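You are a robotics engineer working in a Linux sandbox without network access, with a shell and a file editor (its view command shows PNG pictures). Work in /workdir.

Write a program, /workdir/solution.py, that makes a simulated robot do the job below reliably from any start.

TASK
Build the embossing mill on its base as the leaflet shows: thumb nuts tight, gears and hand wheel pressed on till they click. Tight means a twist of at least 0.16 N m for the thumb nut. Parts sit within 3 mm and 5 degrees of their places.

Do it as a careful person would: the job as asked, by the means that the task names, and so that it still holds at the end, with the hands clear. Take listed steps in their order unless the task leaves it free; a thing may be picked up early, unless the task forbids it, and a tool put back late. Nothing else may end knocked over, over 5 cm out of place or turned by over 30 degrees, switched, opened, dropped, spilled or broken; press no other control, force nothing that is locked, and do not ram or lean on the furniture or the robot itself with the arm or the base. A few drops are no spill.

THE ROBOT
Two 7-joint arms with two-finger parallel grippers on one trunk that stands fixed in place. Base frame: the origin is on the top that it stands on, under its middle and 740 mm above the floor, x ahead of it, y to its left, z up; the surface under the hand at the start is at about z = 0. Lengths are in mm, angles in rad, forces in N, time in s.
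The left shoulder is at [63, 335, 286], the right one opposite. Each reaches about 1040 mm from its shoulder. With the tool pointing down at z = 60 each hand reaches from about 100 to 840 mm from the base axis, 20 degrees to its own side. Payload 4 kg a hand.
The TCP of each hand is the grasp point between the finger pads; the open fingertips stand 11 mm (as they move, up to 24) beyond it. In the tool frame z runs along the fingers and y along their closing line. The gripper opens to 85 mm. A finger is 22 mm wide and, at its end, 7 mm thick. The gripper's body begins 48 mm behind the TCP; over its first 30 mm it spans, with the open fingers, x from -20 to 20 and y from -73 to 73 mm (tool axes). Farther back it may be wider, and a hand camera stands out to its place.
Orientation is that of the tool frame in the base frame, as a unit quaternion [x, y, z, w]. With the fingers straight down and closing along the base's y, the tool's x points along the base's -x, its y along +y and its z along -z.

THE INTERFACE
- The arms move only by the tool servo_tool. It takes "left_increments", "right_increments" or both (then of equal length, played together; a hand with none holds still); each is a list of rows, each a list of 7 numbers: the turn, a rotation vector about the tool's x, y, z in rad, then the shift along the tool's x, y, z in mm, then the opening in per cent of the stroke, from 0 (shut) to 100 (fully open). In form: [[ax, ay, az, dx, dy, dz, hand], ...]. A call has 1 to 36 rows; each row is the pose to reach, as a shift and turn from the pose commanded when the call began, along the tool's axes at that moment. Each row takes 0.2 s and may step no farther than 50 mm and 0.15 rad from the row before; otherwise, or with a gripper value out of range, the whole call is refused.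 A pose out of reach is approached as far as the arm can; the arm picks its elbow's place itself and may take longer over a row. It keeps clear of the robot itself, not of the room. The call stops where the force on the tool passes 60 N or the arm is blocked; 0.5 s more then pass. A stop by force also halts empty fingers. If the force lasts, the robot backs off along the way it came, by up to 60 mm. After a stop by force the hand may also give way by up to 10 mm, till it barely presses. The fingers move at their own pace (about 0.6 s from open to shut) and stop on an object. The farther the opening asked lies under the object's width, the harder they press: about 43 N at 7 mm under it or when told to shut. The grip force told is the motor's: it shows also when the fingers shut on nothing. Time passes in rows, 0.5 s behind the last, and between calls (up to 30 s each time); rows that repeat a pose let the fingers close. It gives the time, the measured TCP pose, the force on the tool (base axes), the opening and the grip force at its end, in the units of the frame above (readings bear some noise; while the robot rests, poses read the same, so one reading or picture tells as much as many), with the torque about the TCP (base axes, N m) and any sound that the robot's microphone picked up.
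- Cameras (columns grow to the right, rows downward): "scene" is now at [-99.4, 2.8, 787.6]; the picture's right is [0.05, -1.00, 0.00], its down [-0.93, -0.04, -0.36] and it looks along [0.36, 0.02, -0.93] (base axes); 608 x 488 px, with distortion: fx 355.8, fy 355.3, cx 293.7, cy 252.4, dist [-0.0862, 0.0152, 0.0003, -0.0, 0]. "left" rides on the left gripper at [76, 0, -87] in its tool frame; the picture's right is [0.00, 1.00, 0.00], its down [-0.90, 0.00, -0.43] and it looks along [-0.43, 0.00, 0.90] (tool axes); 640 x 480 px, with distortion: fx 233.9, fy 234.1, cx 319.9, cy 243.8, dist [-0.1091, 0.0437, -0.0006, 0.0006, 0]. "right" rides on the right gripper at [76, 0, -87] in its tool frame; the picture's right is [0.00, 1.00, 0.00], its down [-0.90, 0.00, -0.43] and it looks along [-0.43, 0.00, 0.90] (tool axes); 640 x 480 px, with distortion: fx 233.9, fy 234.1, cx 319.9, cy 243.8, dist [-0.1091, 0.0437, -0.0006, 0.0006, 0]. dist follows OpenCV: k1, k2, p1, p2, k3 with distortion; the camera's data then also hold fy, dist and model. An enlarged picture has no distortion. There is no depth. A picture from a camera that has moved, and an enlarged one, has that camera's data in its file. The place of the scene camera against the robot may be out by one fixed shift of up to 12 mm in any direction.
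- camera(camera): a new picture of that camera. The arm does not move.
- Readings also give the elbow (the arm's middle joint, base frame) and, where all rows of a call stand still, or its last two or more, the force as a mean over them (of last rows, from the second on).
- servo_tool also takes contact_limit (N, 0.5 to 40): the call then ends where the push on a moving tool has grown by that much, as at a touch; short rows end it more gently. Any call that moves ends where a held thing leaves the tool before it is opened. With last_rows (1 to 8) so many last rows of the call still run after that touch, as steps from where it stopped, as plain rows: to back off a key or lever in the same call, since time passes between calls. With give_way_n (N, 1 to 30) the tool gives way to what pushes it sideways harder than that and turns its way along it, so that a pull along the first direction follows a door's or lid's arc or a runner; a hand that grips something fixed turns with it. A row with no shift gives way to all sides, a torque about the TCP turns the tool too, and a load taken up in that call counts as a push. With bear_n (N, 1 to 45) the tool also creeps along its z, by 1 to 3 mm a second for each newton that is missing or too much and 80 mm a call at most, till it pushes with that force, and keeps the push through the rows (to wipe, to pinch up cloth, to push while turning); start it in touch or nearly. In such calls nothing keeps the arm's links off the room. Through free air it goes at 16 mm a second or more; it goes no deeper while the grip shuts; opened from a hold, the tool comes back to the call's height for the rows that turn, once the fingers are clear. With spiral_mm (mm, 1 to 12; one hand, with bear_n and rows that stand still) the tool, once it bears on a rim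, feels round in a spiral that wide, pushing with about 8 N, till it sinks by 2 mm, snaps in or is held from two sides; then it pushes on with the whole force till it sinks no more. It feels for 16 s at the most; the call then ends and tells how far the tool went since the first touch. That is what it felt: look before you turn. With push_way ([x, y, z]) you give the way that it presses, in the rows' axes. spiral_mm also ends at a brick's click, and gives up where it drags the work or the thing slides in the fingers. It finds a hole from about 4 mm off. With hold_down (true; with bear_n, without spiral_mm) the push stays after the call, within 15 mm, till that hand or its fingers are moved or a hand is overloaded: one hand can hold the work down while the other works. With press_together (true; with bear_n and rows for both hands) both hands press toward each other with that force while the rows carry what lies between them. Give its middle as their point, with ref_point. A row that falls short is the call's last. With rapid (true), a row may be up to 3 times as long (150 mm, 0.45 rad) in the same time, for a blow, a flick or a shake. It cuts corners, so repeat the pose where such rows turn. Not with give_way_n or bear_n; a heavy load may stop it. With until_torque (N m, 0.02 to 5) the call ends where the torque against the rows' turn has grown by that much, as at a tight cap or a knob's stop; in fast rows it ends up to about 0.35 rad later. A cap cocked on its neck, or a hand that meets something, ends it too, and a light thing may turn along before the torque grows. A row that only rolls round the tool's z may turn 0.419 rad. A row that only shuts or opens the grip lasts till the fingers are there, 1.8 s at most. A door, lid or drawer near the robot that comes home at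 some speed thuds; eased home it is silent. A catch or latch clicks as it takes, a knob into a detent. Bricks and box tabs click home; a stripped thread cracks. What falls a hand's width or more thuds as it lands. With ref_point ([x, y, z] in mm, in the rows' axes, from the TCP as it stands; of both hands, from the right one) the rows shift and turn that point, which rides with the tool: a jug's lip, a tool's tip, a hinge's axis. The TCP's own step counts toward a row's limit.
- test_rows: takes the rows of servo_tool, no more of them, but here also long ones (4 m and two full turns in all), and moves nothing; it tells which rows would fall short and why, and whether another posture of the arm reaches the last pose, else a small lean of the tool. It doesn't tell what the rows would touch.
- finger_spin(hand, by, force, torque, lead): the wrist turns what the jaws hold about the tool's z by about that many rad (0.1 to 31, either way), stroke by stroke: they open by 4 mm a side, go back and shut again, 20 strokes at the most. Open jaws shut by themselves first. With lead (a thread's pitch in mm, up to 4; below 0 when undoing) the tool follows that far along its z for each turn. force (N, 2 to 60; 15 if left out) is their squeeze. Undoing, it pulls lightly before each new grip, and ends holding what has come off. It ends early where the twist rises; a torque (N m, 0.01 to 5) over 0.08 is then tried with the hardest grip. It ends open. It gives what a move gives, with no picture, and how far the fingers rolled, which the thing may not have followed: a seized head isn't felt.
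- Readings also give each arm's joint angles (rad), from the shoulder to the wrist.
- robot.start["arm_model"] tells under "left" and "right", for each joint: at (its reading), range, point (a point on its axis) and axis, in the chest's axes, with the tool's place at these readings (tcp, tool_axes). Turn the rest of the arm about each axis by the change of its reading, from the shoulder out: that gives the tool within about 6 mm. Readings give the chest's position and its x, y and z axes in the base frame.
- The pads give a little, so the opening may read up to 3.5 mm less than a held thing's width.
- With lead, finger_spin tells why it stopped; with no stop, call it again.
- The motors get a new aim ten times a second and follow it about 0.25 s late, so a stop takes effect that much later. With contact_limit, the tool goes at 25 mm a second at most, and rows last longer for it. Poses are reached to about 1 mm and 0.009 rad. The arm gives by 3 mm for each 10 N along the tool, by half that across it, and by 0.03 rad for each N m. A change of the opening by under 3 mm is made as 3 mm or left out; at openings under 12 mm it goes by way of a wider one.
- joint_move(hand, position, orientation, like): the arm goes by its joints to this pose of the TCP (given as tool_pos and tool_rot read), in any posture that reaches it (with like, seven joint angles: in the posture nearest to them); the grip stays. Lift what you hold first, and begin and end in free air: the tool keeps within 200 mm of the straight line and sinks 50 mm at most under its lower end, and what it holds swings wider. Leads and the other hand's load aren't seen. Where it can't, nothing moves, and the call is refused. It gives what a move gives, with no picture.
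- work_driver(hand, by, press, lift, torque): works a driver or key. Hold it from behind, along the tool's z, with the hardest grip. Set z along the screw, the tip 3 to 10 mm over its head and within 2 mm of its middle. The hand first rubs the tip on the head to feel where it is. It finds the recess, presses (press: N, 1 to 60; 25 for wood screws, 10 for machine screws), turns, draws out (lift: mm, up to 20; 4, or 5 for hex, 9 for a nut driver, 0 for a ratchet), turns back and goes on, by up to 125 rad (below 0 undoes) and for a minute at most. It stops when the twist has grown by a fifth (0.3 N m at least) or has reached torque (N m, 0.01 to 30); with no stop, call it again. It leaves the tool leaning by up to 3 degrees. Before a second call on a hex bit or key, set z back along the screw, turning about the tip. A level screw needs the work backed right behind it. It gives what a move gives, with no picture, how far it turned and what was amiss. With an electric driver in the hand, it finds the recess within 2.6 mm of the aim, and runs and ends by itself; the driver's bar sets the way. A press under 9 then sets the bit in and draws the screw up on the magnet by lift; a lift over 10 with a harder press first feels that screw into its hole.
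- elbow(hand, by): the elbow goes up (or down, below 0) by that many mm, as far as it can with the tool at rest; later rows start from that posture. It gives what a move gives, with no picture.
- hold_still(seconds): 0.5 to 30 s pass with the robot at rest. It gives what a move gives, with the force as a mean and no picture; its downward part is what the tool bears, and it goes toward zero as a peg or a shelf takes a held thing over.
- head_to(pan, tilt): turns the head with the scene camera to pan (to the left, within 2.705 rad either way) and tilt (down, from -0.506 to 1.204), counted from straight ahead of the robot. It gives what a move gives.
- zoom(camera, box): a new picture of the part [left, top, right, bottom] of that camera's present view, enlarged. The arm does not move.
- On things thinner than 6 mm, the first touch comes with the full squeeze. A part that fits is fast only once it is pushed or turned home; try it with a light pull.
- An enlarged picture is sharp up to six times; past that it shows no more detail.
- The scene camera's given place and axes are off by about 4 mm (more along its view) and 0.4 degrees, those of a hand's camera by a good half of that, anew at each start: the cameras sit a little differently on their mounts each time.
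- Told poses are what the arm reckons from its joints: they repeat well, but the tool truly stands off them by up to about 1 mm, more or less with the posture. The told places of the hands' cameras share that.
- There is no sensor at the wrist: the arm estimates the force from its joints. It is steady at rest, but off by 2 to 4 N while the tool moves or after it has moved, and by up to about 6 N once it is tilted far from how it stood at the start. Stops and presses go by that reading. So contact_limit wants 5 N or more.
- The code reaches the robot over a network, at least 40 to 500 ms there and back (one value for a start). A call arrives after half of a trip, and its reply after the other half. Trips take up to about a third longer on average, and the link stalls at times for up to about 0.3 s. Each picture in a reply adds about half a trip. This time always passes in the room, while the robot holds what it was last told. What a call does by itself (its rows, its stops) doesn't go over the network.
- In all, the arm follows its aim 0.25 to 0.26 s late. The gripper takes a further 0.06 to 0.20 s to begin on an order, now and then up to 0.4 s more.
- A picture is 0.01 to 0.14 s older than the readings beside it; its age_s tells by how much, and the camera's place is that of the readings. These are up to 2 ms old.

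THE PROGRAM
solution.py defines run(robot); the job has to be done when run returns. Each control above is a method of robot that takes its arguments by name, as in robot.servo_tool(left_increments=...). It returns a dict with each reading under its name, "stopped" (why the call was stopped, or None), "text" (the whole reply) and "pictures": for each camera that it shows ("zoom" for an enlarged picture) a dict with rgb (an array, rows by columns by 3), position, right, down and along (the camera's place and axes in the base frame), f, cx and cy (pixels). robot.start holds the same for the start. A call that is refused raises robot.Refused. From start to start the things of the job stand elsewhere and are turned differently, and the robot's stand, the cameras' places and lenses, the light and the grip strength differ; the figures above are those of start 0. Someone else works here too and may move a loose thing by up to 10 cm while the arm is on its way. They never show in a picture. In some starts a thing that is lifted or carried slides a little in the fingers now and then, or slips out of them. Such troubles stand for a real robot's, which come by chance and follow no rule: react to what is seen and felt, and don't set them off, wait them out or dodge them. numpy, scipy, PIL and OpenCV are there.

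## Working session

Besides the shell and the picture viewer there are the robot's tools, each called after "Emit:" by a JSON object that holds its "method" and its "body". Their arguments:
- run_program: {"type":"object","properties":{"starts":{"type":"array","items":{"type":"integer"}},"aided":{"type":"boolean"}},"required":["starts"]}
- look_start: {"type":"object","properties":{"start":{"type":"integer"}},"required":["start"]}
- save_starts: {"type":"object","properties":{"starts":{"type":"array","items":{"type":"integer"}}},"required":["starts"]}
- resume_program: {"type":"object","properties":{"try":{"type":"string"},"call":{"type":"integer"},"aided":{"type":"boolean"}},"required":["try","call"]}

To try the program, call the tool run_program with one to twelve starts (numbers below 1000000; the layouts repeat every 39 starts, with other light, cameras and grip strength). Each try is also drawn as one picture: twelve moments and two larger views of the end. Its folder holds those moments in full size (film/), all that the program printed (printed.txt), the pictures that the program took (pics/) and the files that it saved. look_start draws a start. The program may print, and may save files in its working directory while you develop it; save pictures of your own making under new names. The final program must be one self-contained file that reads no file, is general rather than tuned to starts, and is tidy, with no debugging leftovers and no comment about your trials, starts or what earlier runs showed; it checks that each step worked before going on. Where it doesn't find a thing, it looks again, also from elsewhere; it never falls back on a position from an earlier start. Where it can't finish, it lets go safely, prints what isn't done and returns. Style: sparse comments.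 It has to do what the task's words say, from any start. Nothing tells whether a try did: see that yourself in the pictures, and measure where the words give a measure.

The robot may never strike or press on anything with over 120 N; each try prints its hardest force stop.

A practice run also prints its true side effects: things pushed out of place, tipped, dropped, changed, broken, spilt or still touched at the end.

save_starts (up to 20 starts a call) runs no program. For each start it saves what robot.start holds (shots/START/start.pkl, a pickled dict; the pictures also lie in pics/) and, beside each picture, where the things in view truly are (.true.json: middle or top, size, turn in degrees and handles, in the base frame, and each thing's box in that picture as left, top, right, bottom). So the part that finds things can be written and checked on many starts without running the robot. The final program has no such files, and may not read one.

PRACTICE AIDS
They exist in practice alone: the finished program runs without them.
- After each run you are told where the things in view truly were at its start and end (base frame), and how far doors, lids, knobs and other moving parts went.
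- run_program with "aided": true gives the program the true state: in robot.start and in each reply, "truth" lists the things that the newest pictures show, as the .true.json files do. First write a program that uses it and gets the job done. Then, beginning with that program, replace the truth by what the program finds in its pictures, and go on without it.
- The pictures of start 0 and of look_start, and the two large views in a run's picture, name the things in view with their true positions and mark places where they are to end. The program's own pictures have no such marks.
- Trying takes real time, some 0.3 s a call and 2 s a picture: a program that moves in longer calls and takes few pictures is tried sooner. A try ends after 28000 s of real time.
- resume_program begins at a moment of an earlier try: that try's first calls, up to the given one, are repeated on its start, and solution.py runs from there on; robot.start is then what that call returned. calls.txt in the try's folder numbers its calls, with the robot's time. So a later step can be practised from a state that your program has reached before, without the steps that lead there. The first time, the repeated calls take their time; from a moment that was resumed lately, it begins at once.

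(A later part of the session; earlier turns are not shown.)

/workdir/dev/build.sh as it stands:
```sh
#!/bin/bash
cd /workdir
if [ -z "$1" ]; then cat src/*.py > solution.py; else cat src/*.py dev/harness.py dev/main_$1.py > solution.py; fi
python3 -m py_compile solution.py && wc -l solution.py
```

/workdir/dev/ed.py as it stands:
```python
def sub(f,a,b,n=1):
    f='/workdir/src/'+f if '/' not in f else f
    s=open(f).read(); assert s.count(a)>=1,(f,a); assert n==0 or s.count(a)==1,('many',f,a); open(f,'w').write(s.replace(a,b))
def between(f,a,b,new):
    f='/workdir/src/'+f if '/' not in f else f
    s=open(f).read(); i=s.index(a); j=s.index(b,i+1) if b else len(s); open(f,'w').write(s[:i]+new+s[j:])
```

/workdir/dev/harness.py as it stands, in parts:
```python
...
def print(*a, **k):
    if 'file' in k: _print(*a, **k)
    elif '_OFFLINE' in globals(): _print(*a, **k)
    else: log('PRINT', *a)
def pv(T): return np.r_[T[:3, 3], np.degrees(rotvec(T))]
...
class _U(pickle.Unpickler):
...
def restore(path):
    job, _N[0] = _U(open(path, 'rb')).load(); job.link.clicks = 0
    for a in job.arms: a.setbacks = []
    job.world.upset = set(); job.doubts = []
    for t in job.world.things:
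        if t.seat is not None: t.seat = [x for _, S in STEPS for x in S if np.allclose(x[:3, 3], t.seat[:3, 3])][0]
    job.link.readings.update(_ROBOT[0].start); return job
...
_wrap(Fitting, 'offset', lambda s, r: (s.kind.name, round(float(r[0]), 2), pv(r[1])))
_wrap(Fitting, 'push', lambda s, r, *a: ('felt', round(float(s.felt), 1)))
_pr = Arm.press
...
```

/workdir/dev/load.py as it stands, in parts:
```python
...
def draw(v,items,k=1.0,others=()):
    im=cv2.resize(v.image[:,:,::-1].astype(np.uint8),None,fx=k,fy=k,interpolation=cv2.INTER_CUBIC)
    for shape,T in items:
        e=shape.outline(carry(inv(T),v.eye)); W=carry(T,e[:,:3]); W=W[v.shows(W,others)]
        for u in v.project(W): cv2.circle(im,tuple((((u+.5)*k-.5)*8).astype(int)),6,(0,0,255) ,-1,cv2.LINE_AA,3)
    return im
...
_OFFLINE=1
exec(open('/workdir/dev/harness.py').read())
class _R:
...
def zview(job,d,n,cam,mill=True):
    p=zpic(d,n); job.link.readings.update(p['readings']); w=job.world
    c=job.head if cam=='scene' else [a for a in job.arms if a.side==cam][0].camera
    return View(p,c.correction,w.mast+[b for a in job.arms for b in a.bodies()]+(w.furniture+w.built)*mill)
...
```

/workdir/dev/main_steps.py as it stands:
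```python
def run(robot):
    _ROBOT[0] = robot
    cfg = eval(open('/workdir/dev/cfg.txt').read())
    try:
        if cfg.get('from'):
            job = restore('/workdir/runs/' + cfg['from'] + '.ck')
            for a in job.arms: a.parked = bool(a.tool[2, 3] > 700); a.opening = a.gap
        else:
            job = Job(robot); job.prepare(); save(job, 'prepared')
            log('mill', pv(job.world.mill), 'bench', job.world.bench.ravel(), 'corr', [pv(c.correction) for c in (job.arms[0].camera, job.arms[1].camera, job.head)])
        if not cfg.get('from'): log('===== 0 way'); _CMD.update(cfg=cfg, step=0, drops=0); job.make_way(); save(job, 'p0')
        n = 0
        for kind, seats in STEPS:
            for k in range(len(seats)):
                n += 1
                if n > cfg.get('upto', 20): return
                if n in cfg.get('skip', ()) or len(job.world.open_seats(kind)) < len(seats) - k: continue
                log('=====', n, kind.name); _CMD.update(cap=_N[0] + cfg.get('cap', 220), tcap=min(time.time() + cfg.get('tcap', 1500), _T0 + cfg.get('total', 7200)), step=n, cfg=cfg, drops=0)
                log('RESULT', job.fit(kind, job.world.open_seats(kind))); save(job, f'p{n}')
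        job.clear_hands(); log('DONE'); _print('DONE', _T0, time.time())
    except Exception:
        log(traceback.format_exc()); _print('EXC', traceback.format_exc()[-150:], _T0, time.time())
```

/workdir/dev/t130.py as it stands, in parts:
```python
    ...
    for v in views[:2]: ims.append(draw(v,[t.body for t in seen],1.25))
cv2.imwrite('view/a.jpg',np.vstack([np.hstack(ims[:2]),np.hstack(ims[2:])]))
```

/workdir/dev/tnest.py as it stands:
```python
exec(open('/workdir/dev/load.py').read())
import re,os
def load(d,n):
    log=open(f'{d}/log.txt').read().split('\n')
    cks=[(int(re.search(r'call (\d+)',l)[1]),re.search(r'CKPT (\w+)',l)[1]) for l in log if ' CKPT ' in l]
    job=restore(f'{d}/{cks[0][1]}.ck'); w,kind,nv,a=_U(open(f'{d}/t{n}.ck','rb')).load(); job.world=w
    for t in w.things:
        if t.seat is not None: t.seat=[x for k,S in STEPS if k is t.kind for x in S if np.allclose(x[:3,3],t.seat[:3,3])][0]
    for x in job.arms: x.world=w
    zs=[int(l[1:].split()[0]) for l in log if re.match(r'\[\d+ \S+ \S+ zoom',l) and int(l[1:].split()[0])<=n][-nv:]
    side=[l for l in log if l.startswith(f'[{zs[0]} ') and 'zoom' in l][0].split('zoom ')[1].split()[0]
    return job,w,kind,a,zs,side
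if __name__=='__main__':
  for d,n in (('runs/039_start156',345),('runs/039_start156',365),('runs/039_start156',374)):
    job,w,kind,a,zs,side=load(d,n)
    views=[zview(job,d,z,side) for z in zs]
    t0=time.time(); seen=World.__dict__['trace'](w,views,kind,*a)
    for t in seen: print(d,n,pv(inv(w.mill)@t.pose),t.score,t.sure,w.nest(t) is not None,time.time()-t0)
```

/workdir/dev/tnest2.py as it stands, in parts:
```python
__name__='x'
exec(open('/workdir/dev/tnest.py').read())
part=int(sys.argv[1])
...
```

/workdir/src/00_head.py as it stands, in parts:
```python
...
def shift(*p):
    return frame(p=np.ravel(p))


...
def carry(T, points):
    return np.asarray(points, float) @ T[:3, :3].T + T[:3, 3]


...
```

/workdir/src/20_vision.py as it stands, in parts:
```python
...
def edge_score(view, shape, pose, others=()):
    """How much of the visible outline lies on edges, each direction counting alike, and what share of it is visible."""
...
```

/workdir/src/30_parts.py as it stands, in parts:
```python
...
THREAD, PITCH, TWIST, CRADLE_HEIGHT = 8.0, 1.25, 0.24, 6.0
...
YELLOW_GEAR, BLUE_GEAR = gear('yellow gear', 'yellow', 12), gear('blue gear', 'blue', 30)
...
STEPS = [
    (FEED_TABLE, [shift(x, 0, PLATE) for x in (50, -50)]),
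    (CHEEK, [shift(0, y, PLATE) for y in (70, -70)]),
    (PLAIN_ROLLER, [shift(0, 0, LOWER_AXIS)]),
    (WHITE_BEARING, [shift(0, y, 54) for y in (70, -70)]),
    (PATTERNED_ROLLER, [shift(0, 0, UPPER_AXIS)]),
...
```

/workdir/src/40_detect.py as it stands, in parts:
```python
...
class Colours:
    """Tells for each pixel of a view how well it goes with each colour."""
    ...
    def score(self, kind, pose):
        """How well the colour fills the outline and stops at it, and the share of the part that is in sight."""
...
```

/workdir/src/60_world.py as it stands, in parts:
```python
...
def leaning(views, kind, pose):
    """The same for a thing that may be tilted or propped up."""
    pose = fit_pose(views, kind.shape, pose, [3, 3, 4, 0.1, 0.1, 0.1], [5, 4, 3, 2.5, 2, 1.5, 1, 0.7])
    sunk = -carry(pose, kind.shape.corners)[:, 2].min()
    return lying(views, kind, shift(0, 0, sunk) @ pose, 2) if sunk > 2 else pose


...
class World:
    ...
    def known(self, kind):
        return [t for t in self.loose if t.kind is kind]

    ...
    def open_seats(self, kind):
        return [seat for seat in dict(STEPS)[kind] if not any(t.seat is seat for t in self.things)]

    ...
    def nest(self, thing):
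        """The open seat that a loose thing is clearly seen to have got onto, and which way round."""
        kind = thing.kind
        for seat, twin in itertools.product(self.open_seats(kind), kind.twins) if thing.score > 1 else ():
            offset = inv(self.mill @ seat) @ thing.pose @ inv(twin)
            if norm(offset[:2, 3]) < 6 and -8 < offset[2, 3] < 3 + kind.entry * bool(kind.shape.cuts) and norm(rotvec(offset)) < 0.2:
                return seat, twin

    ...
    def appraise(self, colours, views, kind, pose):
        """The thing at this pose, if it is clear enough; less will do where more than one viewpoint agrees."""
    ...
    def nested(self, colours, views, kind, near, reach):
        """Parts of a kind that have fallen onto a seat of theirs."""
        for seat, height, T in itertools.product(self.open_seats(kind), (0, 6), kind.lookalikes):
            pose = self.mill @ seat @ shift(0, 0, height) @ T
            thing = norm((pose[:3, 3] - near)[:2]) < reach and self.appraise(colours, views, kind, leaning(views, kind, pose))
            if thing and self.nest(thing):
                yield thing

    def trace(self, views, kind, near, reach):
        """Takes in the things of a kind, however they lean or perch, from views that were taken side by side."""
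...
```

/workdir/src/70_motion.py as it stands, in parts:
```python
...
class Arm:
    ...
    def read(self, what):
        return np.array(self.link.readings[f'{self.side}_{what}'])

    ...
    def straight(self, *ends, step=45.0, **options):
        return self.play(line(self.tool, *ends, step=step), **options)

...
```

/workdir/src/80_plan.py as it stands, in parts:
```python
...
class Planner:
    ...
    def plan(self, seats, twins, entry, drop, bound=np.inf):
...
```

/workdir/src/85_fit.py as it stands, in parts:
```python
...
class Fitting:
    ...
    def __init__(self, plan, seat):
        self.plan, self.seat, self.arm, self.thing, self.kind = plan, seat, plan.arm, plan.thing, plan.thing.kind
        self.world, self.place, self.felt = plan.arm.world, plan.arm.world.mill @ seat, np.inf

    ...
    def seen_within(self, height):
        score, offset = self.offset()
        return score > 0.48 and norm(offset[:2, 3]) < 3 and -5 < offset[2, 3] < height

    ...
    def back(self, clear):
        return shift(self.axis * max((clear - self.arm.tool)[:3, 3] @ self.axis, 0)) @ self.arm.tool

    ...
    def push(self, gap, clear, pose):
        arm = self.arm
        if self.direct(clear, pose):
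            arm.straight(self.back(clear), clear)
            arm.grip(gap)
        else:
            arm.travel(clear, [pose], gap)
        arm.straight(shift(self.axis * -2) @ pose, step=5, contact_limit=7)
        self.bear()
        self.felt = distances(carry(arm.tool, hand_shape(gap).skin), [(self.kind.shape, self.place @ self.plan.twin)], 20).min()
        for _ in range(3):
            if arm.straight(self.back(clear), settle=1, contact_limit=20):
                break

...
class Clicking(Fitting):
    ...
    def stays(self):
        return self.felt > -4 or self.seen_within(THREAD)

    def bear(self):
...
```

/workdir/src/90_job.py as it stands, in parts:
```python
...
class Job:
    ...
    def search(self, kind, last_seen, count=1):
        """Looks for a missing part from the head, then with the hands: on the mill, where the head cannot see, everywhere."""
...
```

```bash
cd /workdir; cat > dev/tnest3.py <<'EOF'
__name__='x'
exec(open('/workdir/dev/tnest.py').read())
d='runs/041_start160'; ims=[]
for n in (688,709,731,748,767,776,905):
    log=open(f'{d}/log.txt').read().split('\n')
    job=restore('runs/039_start160/p17.ck'); w,kind,nv,a=_U(open(f'{d}/t{n}.ck','rb')).load(); job.world=w
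    for t in w.things:
        if t.seat is not None: t.seat=[x for k,S in STEPS if k is t.kind for x in S if np.allclose(x[:3,3],t.seat[:3,3])][0]
    for x in job.arms: x.world=w
    zs=[int(l[1:].split()[0]) for l in log if re.match(r'\[\d+ \S+ \S+ zoom',l) and int(l[1:].split()[0])<=n][-nv:]
    side=[l for l in log if l.startswith(f'[{zs[0]} ') and 'zoom' in l][0].split('zoom ')[1].split()[0]
    views=[zview(job,d,z,side) for z in zs]; colours=Colours(views[0],w.over_bench)
    S=w.mill@w.open_seats(kind)[0]
    print(n,side,'near',carry(inv(w.mill),a[0]),'eye',carry(inv(w.mill),views[0].eye))
    for h in (0,6):
        for T in kind.lookalikes:
            pose=leaning(views,kind,S@shift(0,0,h)@T); t=w.appraise(colours,views,kind,pose)
            c,sh=colours.score(kind,pose); e=np.mean([edge_score(v,kind.shape,pose)[0] for v in views])
            print('   ',t and round(t.score,2),np.round([c,e,sh],2),pv(inv(S)@pose))
    ims.append(draw(views[0],[(kind.shape,pose)],0.8))
cv2.imwrite('view/a.jpg',np.vstack([np.hstack(ims[:3]),np.hstack(ims[3:6])]))
EOF
OMP_NUM_THREADS=1 python3 dev/tnest3.py
```

```text
688 right near [-109.82   -5.68    6.12] eye [-186.76   -7.6   320.03]
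    None [-0.02  0.    0.13] [ 0.47 -0.43 -2.14 -1.36 -2.75 -0.25]
    None [-0.02  0.24  0.15] [ 0.08 -0.8  -2.13 -2.73 -2.65  8.34]
    None [-0.02  0.13  0.13] [-0.78  0.29  9.59 -5.28 -1.25 -0.39]
    None [-0.01  0.2   0.15] [-1.53  0.43 10.92 -6.17 -5.47  6.84]
709 right near [-0.  0. 70.] eye [-185.07 -153.61  286.66]
    None [0.29 0.43 1.  ] [-0.4  -0.47 -2.41  2.98  3.35  1.11]
    None [0.26 0.54 1.  ] [-1.16 -1.21 -3.1   1.04  0.44  5.26]
    None [0.2  0.26 1.  ] [-1.58 -1.25  4.42  0.25 -1.72 -1.37]
    None [0.2  0.27 1.  ] [-0.56 -3.04  4.38  0.42 -2.08  3.27]
731 right near [ -89.66 -172.08   10.  ] eye [ -17.84 -196.48  323.53]
    1.12 [0.48 0.7  1.  ] [-1.06 -0.55 -3.2  -0.58 -0.2  -1.85]
    0.93 [0.49 0.5  1.  ] [ 0.05 -0.89 -3.09  0.89  0.52 10.62]
    None [0.39 0.27 1.  ] [-1.    1.01  6.68  0.11  6.21 -0.09]
    None [0.37 0.27 1.  ] [-0.96 -1.02  6.35 -0.02  5.18  7.89]
748 right near [ -1.05 -85.71  93.11] eye [ 70.08 -58.18 406.64]
    None [-0.06  0.4   0.57] [-1.5  -2.14 -0.72  2.93 11.06 -0.75]
    None [-0.05  0.45  0.47] [ 0.61 -1.99 -1.76 -3.45  6.19 11.9 ]
    None [0.02 0.49 0.98] [ 0.9  -0.02  7.46  1.08 -0.5  -2.53]
    None [-0.    0.48  1.  ] [-1.16 -1.31  9.68 -5.68  2.62  8.98]
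767 right near [-0.  0. 70.] eye [225.27 -81.12 286.3 ]
    None [0.02 0.78 0.77] [-0.84 -2.48 -3.08 -0.09  0.2  -0.05]
    None [0.02 0.86 0.76] [-2.33 -2.71 -3.14 -0.01  0.03  7.94]
    None [-0.03  0.52  1.  ] [-2.8  -1.59  9.39 -1.03  1.56  3.97]
    None [-0.    0.31  1.  ] [ 1.92  0.53  7.73 -5.49 -0.86  9.69]
776 right near [  16.3  -137.47   10.  ] eye [  88.42 -161.52  323.25]
    None [0.35 0.41 1.  ] [ 0.12  0.54 -1.43  4.07 -3.54 -0.26]
    0.79 [0.31 0.54 1.  ] [-0.42 -1.99 -3.14  0.08 -0.68 11.44]
    None [0.28 0.41 1.  ] [ 0.98  3.88  5.77  5.44 -0.93 -4.61]
    None [0.27 0.43 1.  ] [-0.29  0.36  5.41  5.28 -1.57  9.39]
905 right near [  16.3 -241.3   10. ] eye [   4.41 -316.92  324.01]
    None [0. 0. 0.] [ 0.  0. -0. -0. -0. -0.]
    None [0. 0. 0.] [ 0.    0.   -0.    0.    0.    8.18]
    None [0. 0. 0.] [-0.  0.  6. -0. -0. -0.]
    None [0. 0. 0.] [-0.    0.    6.    0.    0.    8.18]
```

View /workdir/view/a.jpg

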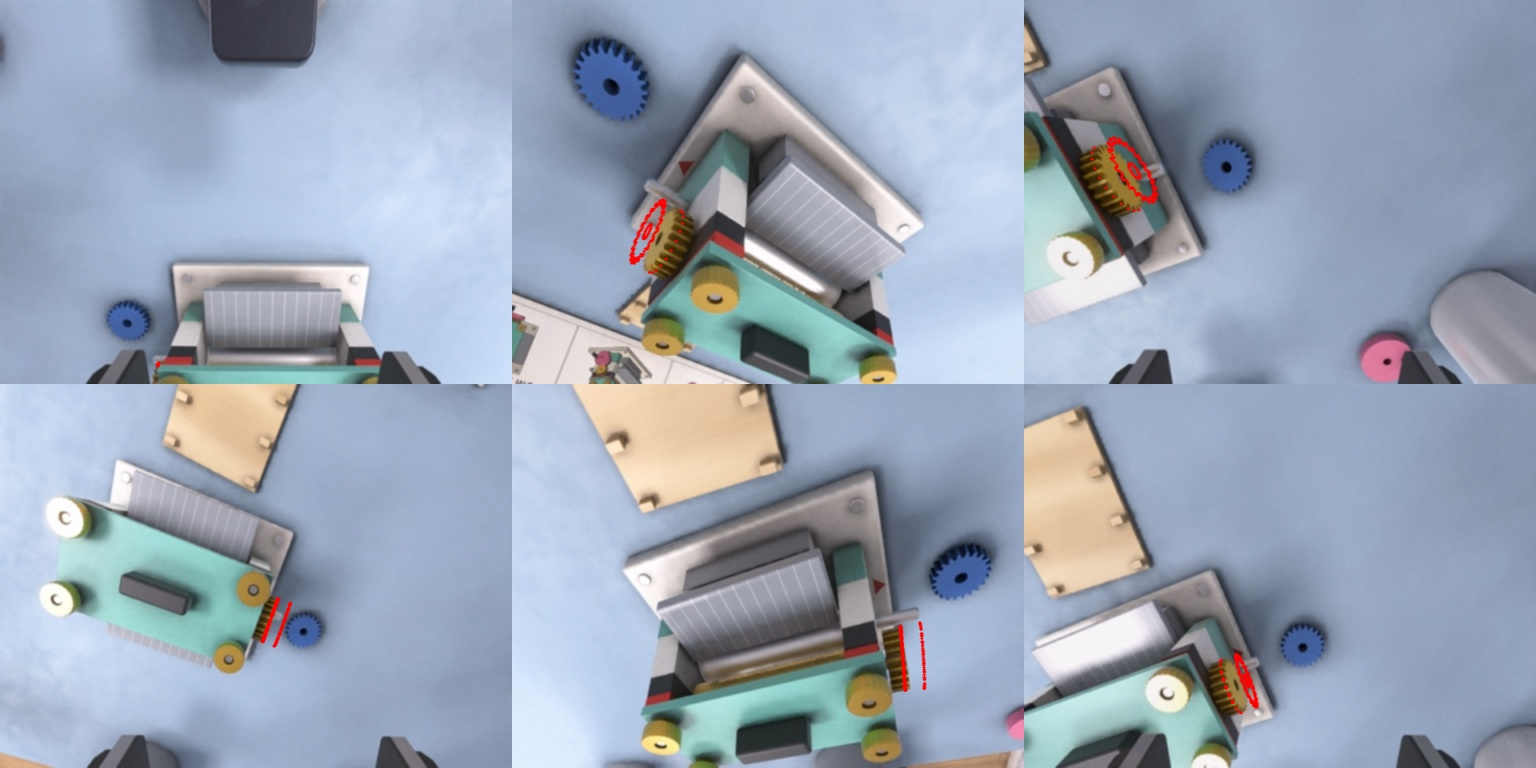

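```bash
cd /workdir; cat /tmp/n0.txt /tmp/n1.txt | grep NEG | python3 -c "
import sys,re
R=[]
for l in sys.stdin:
    m=re.search(r'\((\w+), (\w+), (\S+), (\S+), (\S+), (\S+), (\[.*\])',l); R.append((float(m[5]),float(m[4]),float(m[6]),l[4:50],m[7]))
for r in sorted(R)[::-1][:16]: print(r)
"
```

```text
(0.83, 0.0, 0.89, '035_start79 219 pressure pad (False, False, 0.', '[0.3, 0.2, -6.7, -0.4, -0.7, -0.2]')
(0.63, 0.0, 0.94, '037_start146 400 pressure pad (False, False, 0', '[0.7, 1.8, -10.0, 8.2, -0.1, 0.2]')
(0.6, 0.79, 1.0, '039_start156 365 patterned roller (True, True,', '[-2.3, 1.4, -4.0, 1.1, -0.0, 0.2]')
(0.6, 0.0, 1.0, '039_start160 802 yellow gear (False, False, 0.', '[-2.0, -4.4, -3.0, 6.5, -1.1, 1.0]')
(0.59, 0.8, 1.0, '039_start156 345 patterned roller (True, True,', '[0.9, 0.8, -2.8, 1.4, 0.0, 0.3]')
(0.57, -0.04, 0.9, '039_start167 253 black bearing (False, False, ', '[-1.9, -1.0, -12.8, -2.0, 5.7, 0.4]')
(0.56, -0.44, 0.89, '037_start147 341 black bearing (False, False, ', '[-0.7, 2.0, -11.7, 7.2, -0.6, 0.0]')
(0.55, -0.07, 0.95, '037_start130 282 black bearing (False, False, ', '[1.6, 0.9, -10.5, 6.4, 5.8, 0.5]')
(0.54, -0.05, 0.9, '035_start89 190 black bearing (False, False, -', '[-2.0, -2.2, -10.9, -1.4, 9.4, 1.6]')
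(0.5, -0.0, 0.67, '037_start133 374 pressure pad (False, False, -', '[0.6, 0.7, -6.5, 0.4, -1.1, -1.3]')
(0.49, -0.39, 0.86, '037_start147 551 black bearing (False, False, ', '[1.4, 0.6, -4.2, -3.9, -7.0, 0.4]')
(0.48, 0.31, 0.38, '037_start147 598 black bearing (True, True, 0.', '[-0.8, 0.5, 0.7, -5.2, -0.5, -1.3]')
(0.47, 0.32, 0.38, '037_start147 521 black bearing (True, True, 0.', '[-1.0, 0.2, 1.3, -4.9, -0.5, -2.0]')
(0.46, -0.39, 0.87, '037_start147 332 black bearing (False, False, ', '[-0.6, 1.7, -3.8, 4.2, -0.2, -0.1]')
(0.44, 0.01, 0.87, '037_start147 533 black bearing (False, False, ', '[4.7, 2.0, -8.7, 2.7, -2.6, 0.6]')
(0.44, -0.05, 0.86, '037_start146 278 white bearing (False, False, ', '[0.2, -0.3, 4.3, -2.0, -0.6, -0.1]')
```

```bash
cd /workdir; cat > /tmp/e4.py <<'EOF'
exec(open('/workdir/dev/ed.py').read())
sub('60_world.py', "if thing.score > 1 else ():", "if thing.score > 0.75 else ():")
sub('60_world.py', "            if thing and self.nest(thing):\n                yield thing\n", "            if thing and self.nest(thing):\n                thing.score += 0.4\n                yield thing\n")
sub('85_fit.py', "        return self.felt > -4 or self.seen_within(THREAD)\n", "        return self.depth < 11\n")
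sub('85_fit.py', "self.world, self.place, self.felt = plan.arm.world, plan.arm.world.mill @ seat, np.inf", "self.world, self.place, self.felt, self.depth = plan.arm.world, plan.arm.world.mill @ seat, np.inf, 0.0")
sub('85_fit.py', "        for _ in range(3):\n            if arm.straight(self.back(clear)", "        self.depth = (pose - arm.tool)[:3, 3] @ self.axis - 3.5\n        for _ in range(3):\n            if arm.straight(self.back(clear)")
sub('/workdir/dev/main_steps.py', "a.opening = a.gap\n", "a.opening = a.gap\n            exec(cfg.get('exec', ''))\n")
sub('/workdir/dev/harness.py', "('felt', round(float(s.felt), 1))", "('felt', round(float(s.felt), 1), 'depth', round(float(s.depth), 1))")
EOF
python3 /tmp/e4.py
cat > dev/cfg.txt <<'EOF'
dict(drop=0, cap=120, tcap=1500, total=5000, upto=18, **{'from':'039_start160/p17', 'exec':"t=job.world.known(YELLOW_GEAR)[0]; t.pose=job.world.mill@dict(STEPS)[YELLOW_GEAR][0]; t.score=1.2"})
EOF
dev/build.sh steps
```

```text
2497 solution.py
```

Emit:
{"method": "resume_program", "body": {"try": "039_start160", "call": 848}}

```text
start 160: the program ran to its end; ended at 2696 s after 36 calls; force stops 0; side effects: none; picture: runs/042_start160/film.png
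truly, at the start (base frame, mm): side cheek middle [290.0, 300.0, 20.0], turned -158.0 degrees; side cheek middle [408.0, 500.0, 20.0], turned -50.0 degrees; white bearing middle [41.0, 155.0, 20.0], turned 81.0 degrees; white bearing middle [397.0, 437.0, 20.0], turned 88.0 degrees; black bearing middle [553.0, 434.0, 9.0], turned -18.0 degrees; black bearing middle [200.0, 384.0, 9.0], turned 60.0 degrees; pressure pad middle [433.0, 366.0, 4.0], turned 63.0 degrees; pressure pad middle [134.0, 219.0, 4.0], turned -61.0 degrees; feed table middle [492.0, 182.0, 28.0], turned -83.0 degrees; feed table middle [312.0, 162.0, 28.0], turned -90.0 degrees; plain roller middle [425.0, 1.0, 22.0], turned -179.0 degrees; patterned roller middle [497.0, 5.0, 22.0], turned 179.0 degrees; top bridge middle [493.0, -342.0, 16.0], turned -7.0 degrees; thumb nut middle [476.0, -148.0, 9.0], turned -82.0 degrees; thumb nut middle [478.0, -448.0, 9.0], turned 120.0 degrees; thumb nut middle [365.0, -167.0, 9.0], turned 175.0 degrees
truly, at the end (base frame, mm): side cheek middle [298.0, 81.0, 34.0], turned -90.0 degrees; side cheek middle [298.0, -60.0, 34.0], turned -90.0 degrees; white bearing middle [298.0, -60.0, 74.0], turned 90.0 degrees; white bearing middle [298.0, 81.0, 74.0], turned 90.0 degrees; black bearing middle [298.0, 81.0, 103.0], turned -90.0 degrees; black bearing middle [298.0, -60.0, 103.0], turned 90.0 degrees; pressure pad middle [298.0, 81.0, 115.0], turned 90.0 degrees; pressure pad middle [298.0, -60.0, 115.0], turned -89.0 degrees; feed table middle [248.0, 10.0, 42.0], turned -90.0 degrees; feed table middle [348.0, 10.0, 42.0], turned -89.0 degrees; plain roller middle [298.0, -3.0, 54.0], turned 180.0 degrees; patterned roller middle [298.0, 6.0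, 93.0], turned 180.0 degrees; top bridge middle [299.0, 10.0, 135.0], turned -90.0 degrees; thumb nut middle [328.0, -60.0, 137.0], turned -78.0 degrees; thumb nut middle [268.0, 80.0, 137.0], turned 122.0 degrees; thumb nut middle [268.0, -60.0, 137.0], turned 92.0 degrees
```

```bash
cd /workdir; dev/l 042_start160 0 1400 200 | cut -c1-190
```

```text
668 ===== 18 yellow gear
668 choose NESTED (0.0s)
669 sv left 1 {} [303.8, -111.0, 116.7] gap 44.7 F [1.6, -0.1, 1.3]  
670 sv left 1 {'cl': 40} [303.9, -111.0, 116.7] gap 16.1 F [1.5, -0.4, 1.5]  
671 sv left 2 {'cl': 7} [302.4, -103.8, 115.9] gap 16.1 F [1.8, 0.6, 1.6]  
672 sv left 3 {'bear_n': 24, 'push_way': ([-0.99, -0. , 0.17])} [301.3, -97.3, 117.2] gap 16.1 F [1.9, -19.1, -0.8]  
672 pressed 6.51 moment [-0.65 0.33 -0.11]
673 sv left 3 {'bear_n': 35, 'push_way': ([-0.99, 0. , 0.14])} [301.6, -96.8, 118.5] gap 16.1 F [0.9, -25.3, -1.3]  
673 pressed 0.5 moment [-0.85 0.33 -0.05]
674 sv left 3 {'bear_n': 45, 'push_way': ([-0.99, 0.01, 0.11])} [302.6, -95.7, 118.7] gap 16.1 F [0.0, -26.1, -0.2]  
674 pressed 1.09 moment [-0.82 0.43 0.18]
675 sv left 8 {'cl': 10} [303.0, -96.1, 118.5] gap 16.1 F [0.5, -1.5, 1.0]  STOP stopped in row 8 (left hand): the arm was blocked (hand on something outside) 
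676 sv left 2 {'cl': 20} [302.7, -110.4, 118.0] gap 16.1 F [1.2, 2.4, 1.7]  
676 push ('felt', -3.1, 'depth', 5.7) (96.4s)
677 sv left 7 {} [303.5, -111.6, 115.9] gap 16.1 F [1.8, 0.9, 2.8]  
678 sv left 2 {'cl': 7} [302.8, -103.3, 115.8] gap 16.1 F [1.2, 0.3, 1.8]  
679 sv left 3 {'bear_n': 24, 'push_way': ([-0.99, 0. , 0.17])} [301.7, -97.3, 117.5] gap 16.1 F [3.3, -19.6, -3.3]  
679 pressed 6.0 moment [-0.43 0.35 -0.16]
680 sv left 3 {'bear_n': 35, 'push_way': ([-0.99, 0.01, 0.14])} [301.6, -96.9, 118.2] gap 16.1 F [2.2, -26.1, -1.9]  
680 pressed 0.4 moment [-0.59 0.36 -0.08]
681 sv left 3 {'bear_n': 45, 'push_way': ([-0.99, 0.01, 0.11])} [302.6, -95.8, 118.4] gap 16.1 F [0.4, -26.9, -0.5]  
681 pressed 1.09 moment [-0.56 0.27 0.04]
682 sv left 8 {'cl': 10} [302.6, -96.1, 118.6] gap 16.1 F [1.5, -1.2, 1.1]  STOP stopped in row 8 (left hand): the arm was blocked (hand on something outside) 
683 sv left 2 {'cl': 20} [302.9, -110.9, 118.3] gap 16.1 F [0.8, 2.5, 2.3]  
683 push ('felt', -3.2, 'depth', 5.7) (99.2s)
684 sv left 11 {} [568.5, 40.6, 439.1] gap 16.1 F [0.0, -0.4, 1.4]  
685 sv left 8 {} [574.2, 252.2, 702.9] gap 16.1 F [-0.4, 0.4, 0.7]  
686 sv left 5 {} [524.5, 329.5, 794.5] gap 16.1 F [-0.6, -0.8, 1.1]  
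687 sv right 1 {'cl': 40} [525.2, -329.1, 793.8] gap 16.4 F [-2.1, -1.3, 2.3]  
688 sv right 7 {} [507.8, -46.2, 809.9] gap 16.4 F [-2.2, -2.9, 2.1]  
689 sv right 7 {} [334.5, 174.8, 825.7] gap 16.4 F [-1.7, -2.0, 1.5]  
690 sv right 6 {} [113.5, 182.1, 912.0] gap 16.4 F [-1.9, -0.5, 2.1]  
691 sv right 6 {} [206.3, 175.2, 887.3] gap 16.4 F [-0.9, -0.7, 1.0]  
692 sv right 7 {} [455.9, 118.8, 740.3] gap 16.4 F [-1.5, -2.1, 1.9]  
693 sv right 8 {} [613.4, -42.7, 498.7] gap 16.4 F [-3.1, -2.6, 2.5]  
694 sv right 6 {} [599.8, -190.9, 373.0] gap 16.4 F [-2.6, -1.3, 1.6]  
695 sv right 5 {} [515.9, -169.5, 221.4] gap 16.4 F [-1.0, -3.1, 1.8]  
696 sv right 3 {} [413.8, -137.6, 153.8] gap 16.4 F [-2.3, -1.8, 2.5]  
697 sv right 2 {} [335.9, -123.2, 144.3] gap 16.4 F [-1.3, -1.7, 2.0]  
698 sv right 2 {} [299.6, -121.7, 122.0] gap 16.4 F [-1.9, -1.6, 2.5]  
699 sv right 3 {} [300.7, -120.6, 94.1] gap 16.4 F [-1.7, -0.8, 2.2]  
700 sv right 2 {'cl': 7} [298.9, -112.7, 94.0] gap 16.4 F [-1.3, -1.1, 0.9]  
701 sv right 3 {'bear_n': 24, 'push_way': ([-0., -0., 1.])} [299.6, -106.6, 93.6] gap 16.4 F [-3.2, -19.6, 4.6]  
701 pressed 6.1 moment [-0.15 -0.12 -0.24]
702 sv right 3 {'bear_n': 35, 'push_way': ([-0., -0., 1.])} [300.1, -105.6, 93.5] gap 13.3 F [-4.7, -31.3, 5.5]  HEARD snap
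702 pressed 1.0 moment [-0.02 -0.11 -0.36]
703 sv right 2 {'cl': 20} [299.1, -109.1, 93.6] gap 15.6 F [-1.6, -0.2, 1.9]  STOP stopped in row 2 (right hand): the held thing left the tool 
704 sv right 2 {'cl': 20} [300.1, -120.7, 94.0] gap 15.6 F [-1.3, 0.1, 1.6]  
704 push ('felt', -5.8, 'depth', 5.7) (81.9s)
704 RESULT True
704 CKPT p18 call 704
```

```bash
cd /workdir; dev/s 039_start173 900 | tail -12; dev/l 039_start173 560 645 170 | grep -v " sv " | cut -c1-170
```

```text
  2 feed t@60: thud70 [70 DROP 4/18 [106. 220. 148.]] [71 left fingers] RELOC SL90(0.47 3,-4,1d) SL94(0.47 1,2,-1d) RELOC SL158(0.67 -7,5,-9d) [171 left fingers] RELOC SL192(0.42 1,-1,-1d) [198 REPLAN 48]
  4 side c@253: [268 DROP 4/15 [-57.   2. 150.]] [269 left fingers] RELOC SL321(0.88 -3,4,-4d) SL340(0.84 -5,2,-1d)
  6 white @363: sp
  7 white @380: [380 SEARCH] thud443 [443 DROP 13/19 [ 62.  47. 198.]] [444 left fingers] RELOC [464 left fingers] RELOC sp
  8 patter@511: SL520(0.51 3,-3,-3d)
  9 black @529: sp
  10 black@545: sp
  11 press@562: thud579 [579 DROP 12/15 [ -0.  70. 178.]] OFF584[0.46, 0.59, -0.14, 7.96, 0.13, 0.59] OFF590[0.48, 0.57, -0.38, 8.32, 0.15, 0.63] OFF596[0.43, -0.11, -0.35, 4.1, 0.12, 0.06] OFF603[0.51, -0.05, -0.29, -2.83, 0.22, -0.11]
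  12 press@603: sp
  13 top b@622: sp OFF640[0.7, 1.15, -0.3, -4.48, -2.52, -0.57]
  17 thumb@706: [712 left arm fell short: None] [720 right arm fell short: None] OFF734[0.8, 0.69, -0.0, 8.03, -0.0, -0.22] [734 SQUARE [   8.56   -2.05   29.18 -160.04 ]
  19 blue @776: thud787 [787 blue gear left fingers] sp
562 offset ('black bearing', 0.89, ([-0.1 , 0.7 , -1. , -0.14, -0.04, 0.25])) (1.3s)
562 RESULT True
562 CKPT p10 call 562
562 ===== 11 pressure pad
562 choose ('pressure pad', 'right', 3.86, 'grasp', ([ 0. , 0. , 26.28, 180. , 0. , -0. ]), 'tilt', 0, 'open', (36.0), 'rel', 0.0, ([ 0., 70., 112.])) (0.3s)
571 update 10 [('pressure pad', 239.3, 181.6, 3.7, 76, 'r0t0', 1.79)]
571 choose ('pressure pad', 'right', 2.03, 'grasp', ([ 0. , 0. , 26.14, -180. , 0. , 0.01]), 'tilt', 0, 'open', (36.0), 'rel', 0.0, ([ 0., 70., 112.])) (0.2s)
575 sight_load 0.94 moved [-0.03 1.12 -0.14] [-0.02 -0.75 0.15] at [-0.03 1.12 22. ]
579 PRINT DROP 12/15 [ -0. 70. 178.]
581 offset ('pressure pad', 0.53, ([ 0.07, -1.47, -1.33, 0.17, 0.05, -0.1 ])) (1.1s)
584 offset ('pressure pad', 0.46, ([ 0.59, -0.14, 7.96, 0.13, 0.59, 0.03])) (1.1s)
588 pressed 7.4 moment [ 0.03 0.14 -0.05]
589 push ('felt', -2.4) (7.6s)
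590 offset ('pressure pad', 0.48, ([ 0.57, -0.38, 8.32, 0.15, 0.63, 0.21])) (1.2s)
594 pressed 9.9 moment [0.18 0.12 0.07]
595 push ('felt', -3.5) (21.3s)
596 offset ('pressure pad', 0.43, ([-0.11, -0.35, 4.1 , 0.12, 0.06, 0.15])) (1.8s)
601 pressed 9.6 moment [0.27 0.17 0.08]
602 push ('felt', -3.4) (18.8s)
603 offset ('pressure pad', 0.51, ([-0.05, -0.29, -2.83, 0.22, -0.11, 0.05])) (1.4s)
603 RESULT True
603 CKPT p11 call 603
603 ===== 12 pressure pad
603 choose ('pressure pad', 'right', 4.81, 'grasp', ([ -1.11, -0. , 27.63, 179.32, -0. , 15.67]), 'tilt', 10, 'open', (36.0), 'rel', 0.0, ([ 0., -70., 112.])) (0.1s)
607 update 9 [('pressure pad', 293.1, 341.6, 3.7, 39, 'r0t0', 1.82)]
607 choose ('pressure pad', 'right', 3.57, 'grasp', ([ -1.13, 0. , 27.71, 179.32, -0. , 15.67]), 'tilt', 10, 'open', (36.0), 'rel', 0.0, ([ 0., -70., 112.])) (0.1s)
611 sight_load 0.95 moved [-0.02 0.62 -0.43] [ 0. -0.76 -0.02] at [-3.02 0.62 23.12]
615 sight_load 0.92 moved [ 0.49 -0.29 0.06] [ 0.01 0.49 -0.04] at [-2.54 0.33 23.19]
616 sight_seat (([ 1.61, -0.37, 0.85, -0.03, -0.01, 0.09]), 'part', ([-1.29, 1.43, 49.16, -0.05, -0.45, -0.42])) (1.6s)
619 pressed 16.3 moment [ 0.22 0.1 -0.12]
619 advance (True, (12.0, 14.5, 4, 8), 'part', ([ 0.37, -0.32, -1.58, 0.92, -1.96, 1.51])) (23.0s)
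619 advance (True, (0.4, 6.5, 45, 15), 'part', ([ 0.37, -0.32, -1.58, 0.92, -1.96, 1.51])) (0.0s)
622 offset ('pressure pad', 0.93, ([ 0.49, -0.23, -0.6 , -0.06, 0.17, 1.16])) (1.6s)
622 RESULT True
622 CKPT p12 call 622
622 ===== 13 top bridge
622 choose ('top bridge', 'right', 3.32, 'grasp', ([ 0. , -0. , 36.7 , -127.27, 127.27, 0.02]), 'tilt', 0, 'open', (32.0), 'rel', 0.0, ([ 0., 0., 120.])) (0.1s)
624 ELBOW off 27 in 8 rows, clear 48 [0.14 0.51 0.03 1.77 0.04 0.83 0.43]
626 update 8 [('top bridge', 528.4, -367.1, 16.5, 130, 'r0t0', 1.75)]
626 choose ('top bridge', 'right', 2.05, 'grasp', ([ 0. , -0. , 36.7 , -127.28, 127.28, 0.01]), 'tilt', 0, 'open', (32.0), 'rel', 0.0, ([ 0., 0., 120.])) (0.1s)
630 sight_load 0.7 moved [ 0.64 0.25 -0.12] [ 0.06 0.06 -0.08] at [ 0.64 0.25 20.57]
633 sight_load 0.67 moved [-0.77 0.8 0.57] [0.4 0.02 0.03] at [-0.13 1.05 21.14]
634 sight_seat (([ 0.06, 0.2 , 0.02, 0. , -0. , 0.02]), 'part', ([ 1.19, -1.14, 40.81, -0.08, 0.41, -0.18])) (4.7s)
637 pressed 12.4 moment [ 0.14 0.02 -0.06]
637 advance (True, (4.0, 6.5, 4, 8), 'part', ([ 0.99, -0.07, -4.04, -2.75, 0.33, 0.13])) (32.6s)
637 advance (True, (0.4, 4.5, 45, 15), 'part', ([ 0.99, -0.07, -4.04, -2.75, 0.33, 0.13])) (0.0s)
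640 offset ('top bridge', 0.7, ([ 1.15, -0.3 , -4.48, -2.52, -0.57, 0.07])) (1.4s)
640 RESULT True
640 CKPT p13 call 640
640 ===== 14 thumb nut
640 choose ('thumb nut', 'right', 3.31, 'grasp', ([ -0. , 0. , 28.68, 127.28, 127.28, -0.01]), 'tilt', 0, 'open', 41.6, 'rel', 0.0, ([ 30., 70., 128.])) (2.2s)
644 update 7 [('hand wheel', 408.0, -181.0, 20.4, -91, 'r0t0', 1.74), ('blue gear', 355.6, -330.3, 6.0, 14, 'r0t0', 1.68), ('thumb nut', 380.9, -264.2, 8.7, 0, 'r0t0', 1.
644 choose ('thumb nut', 'right', 2.13, 'grasp', ([ 0. , 0. , 28.88, 127.27, 127.27, -0.01]), 'tilt', 0, 'open', 41.6, 'rel', 0.0, ([ 30., 70., 128.])) (0.9s)
```

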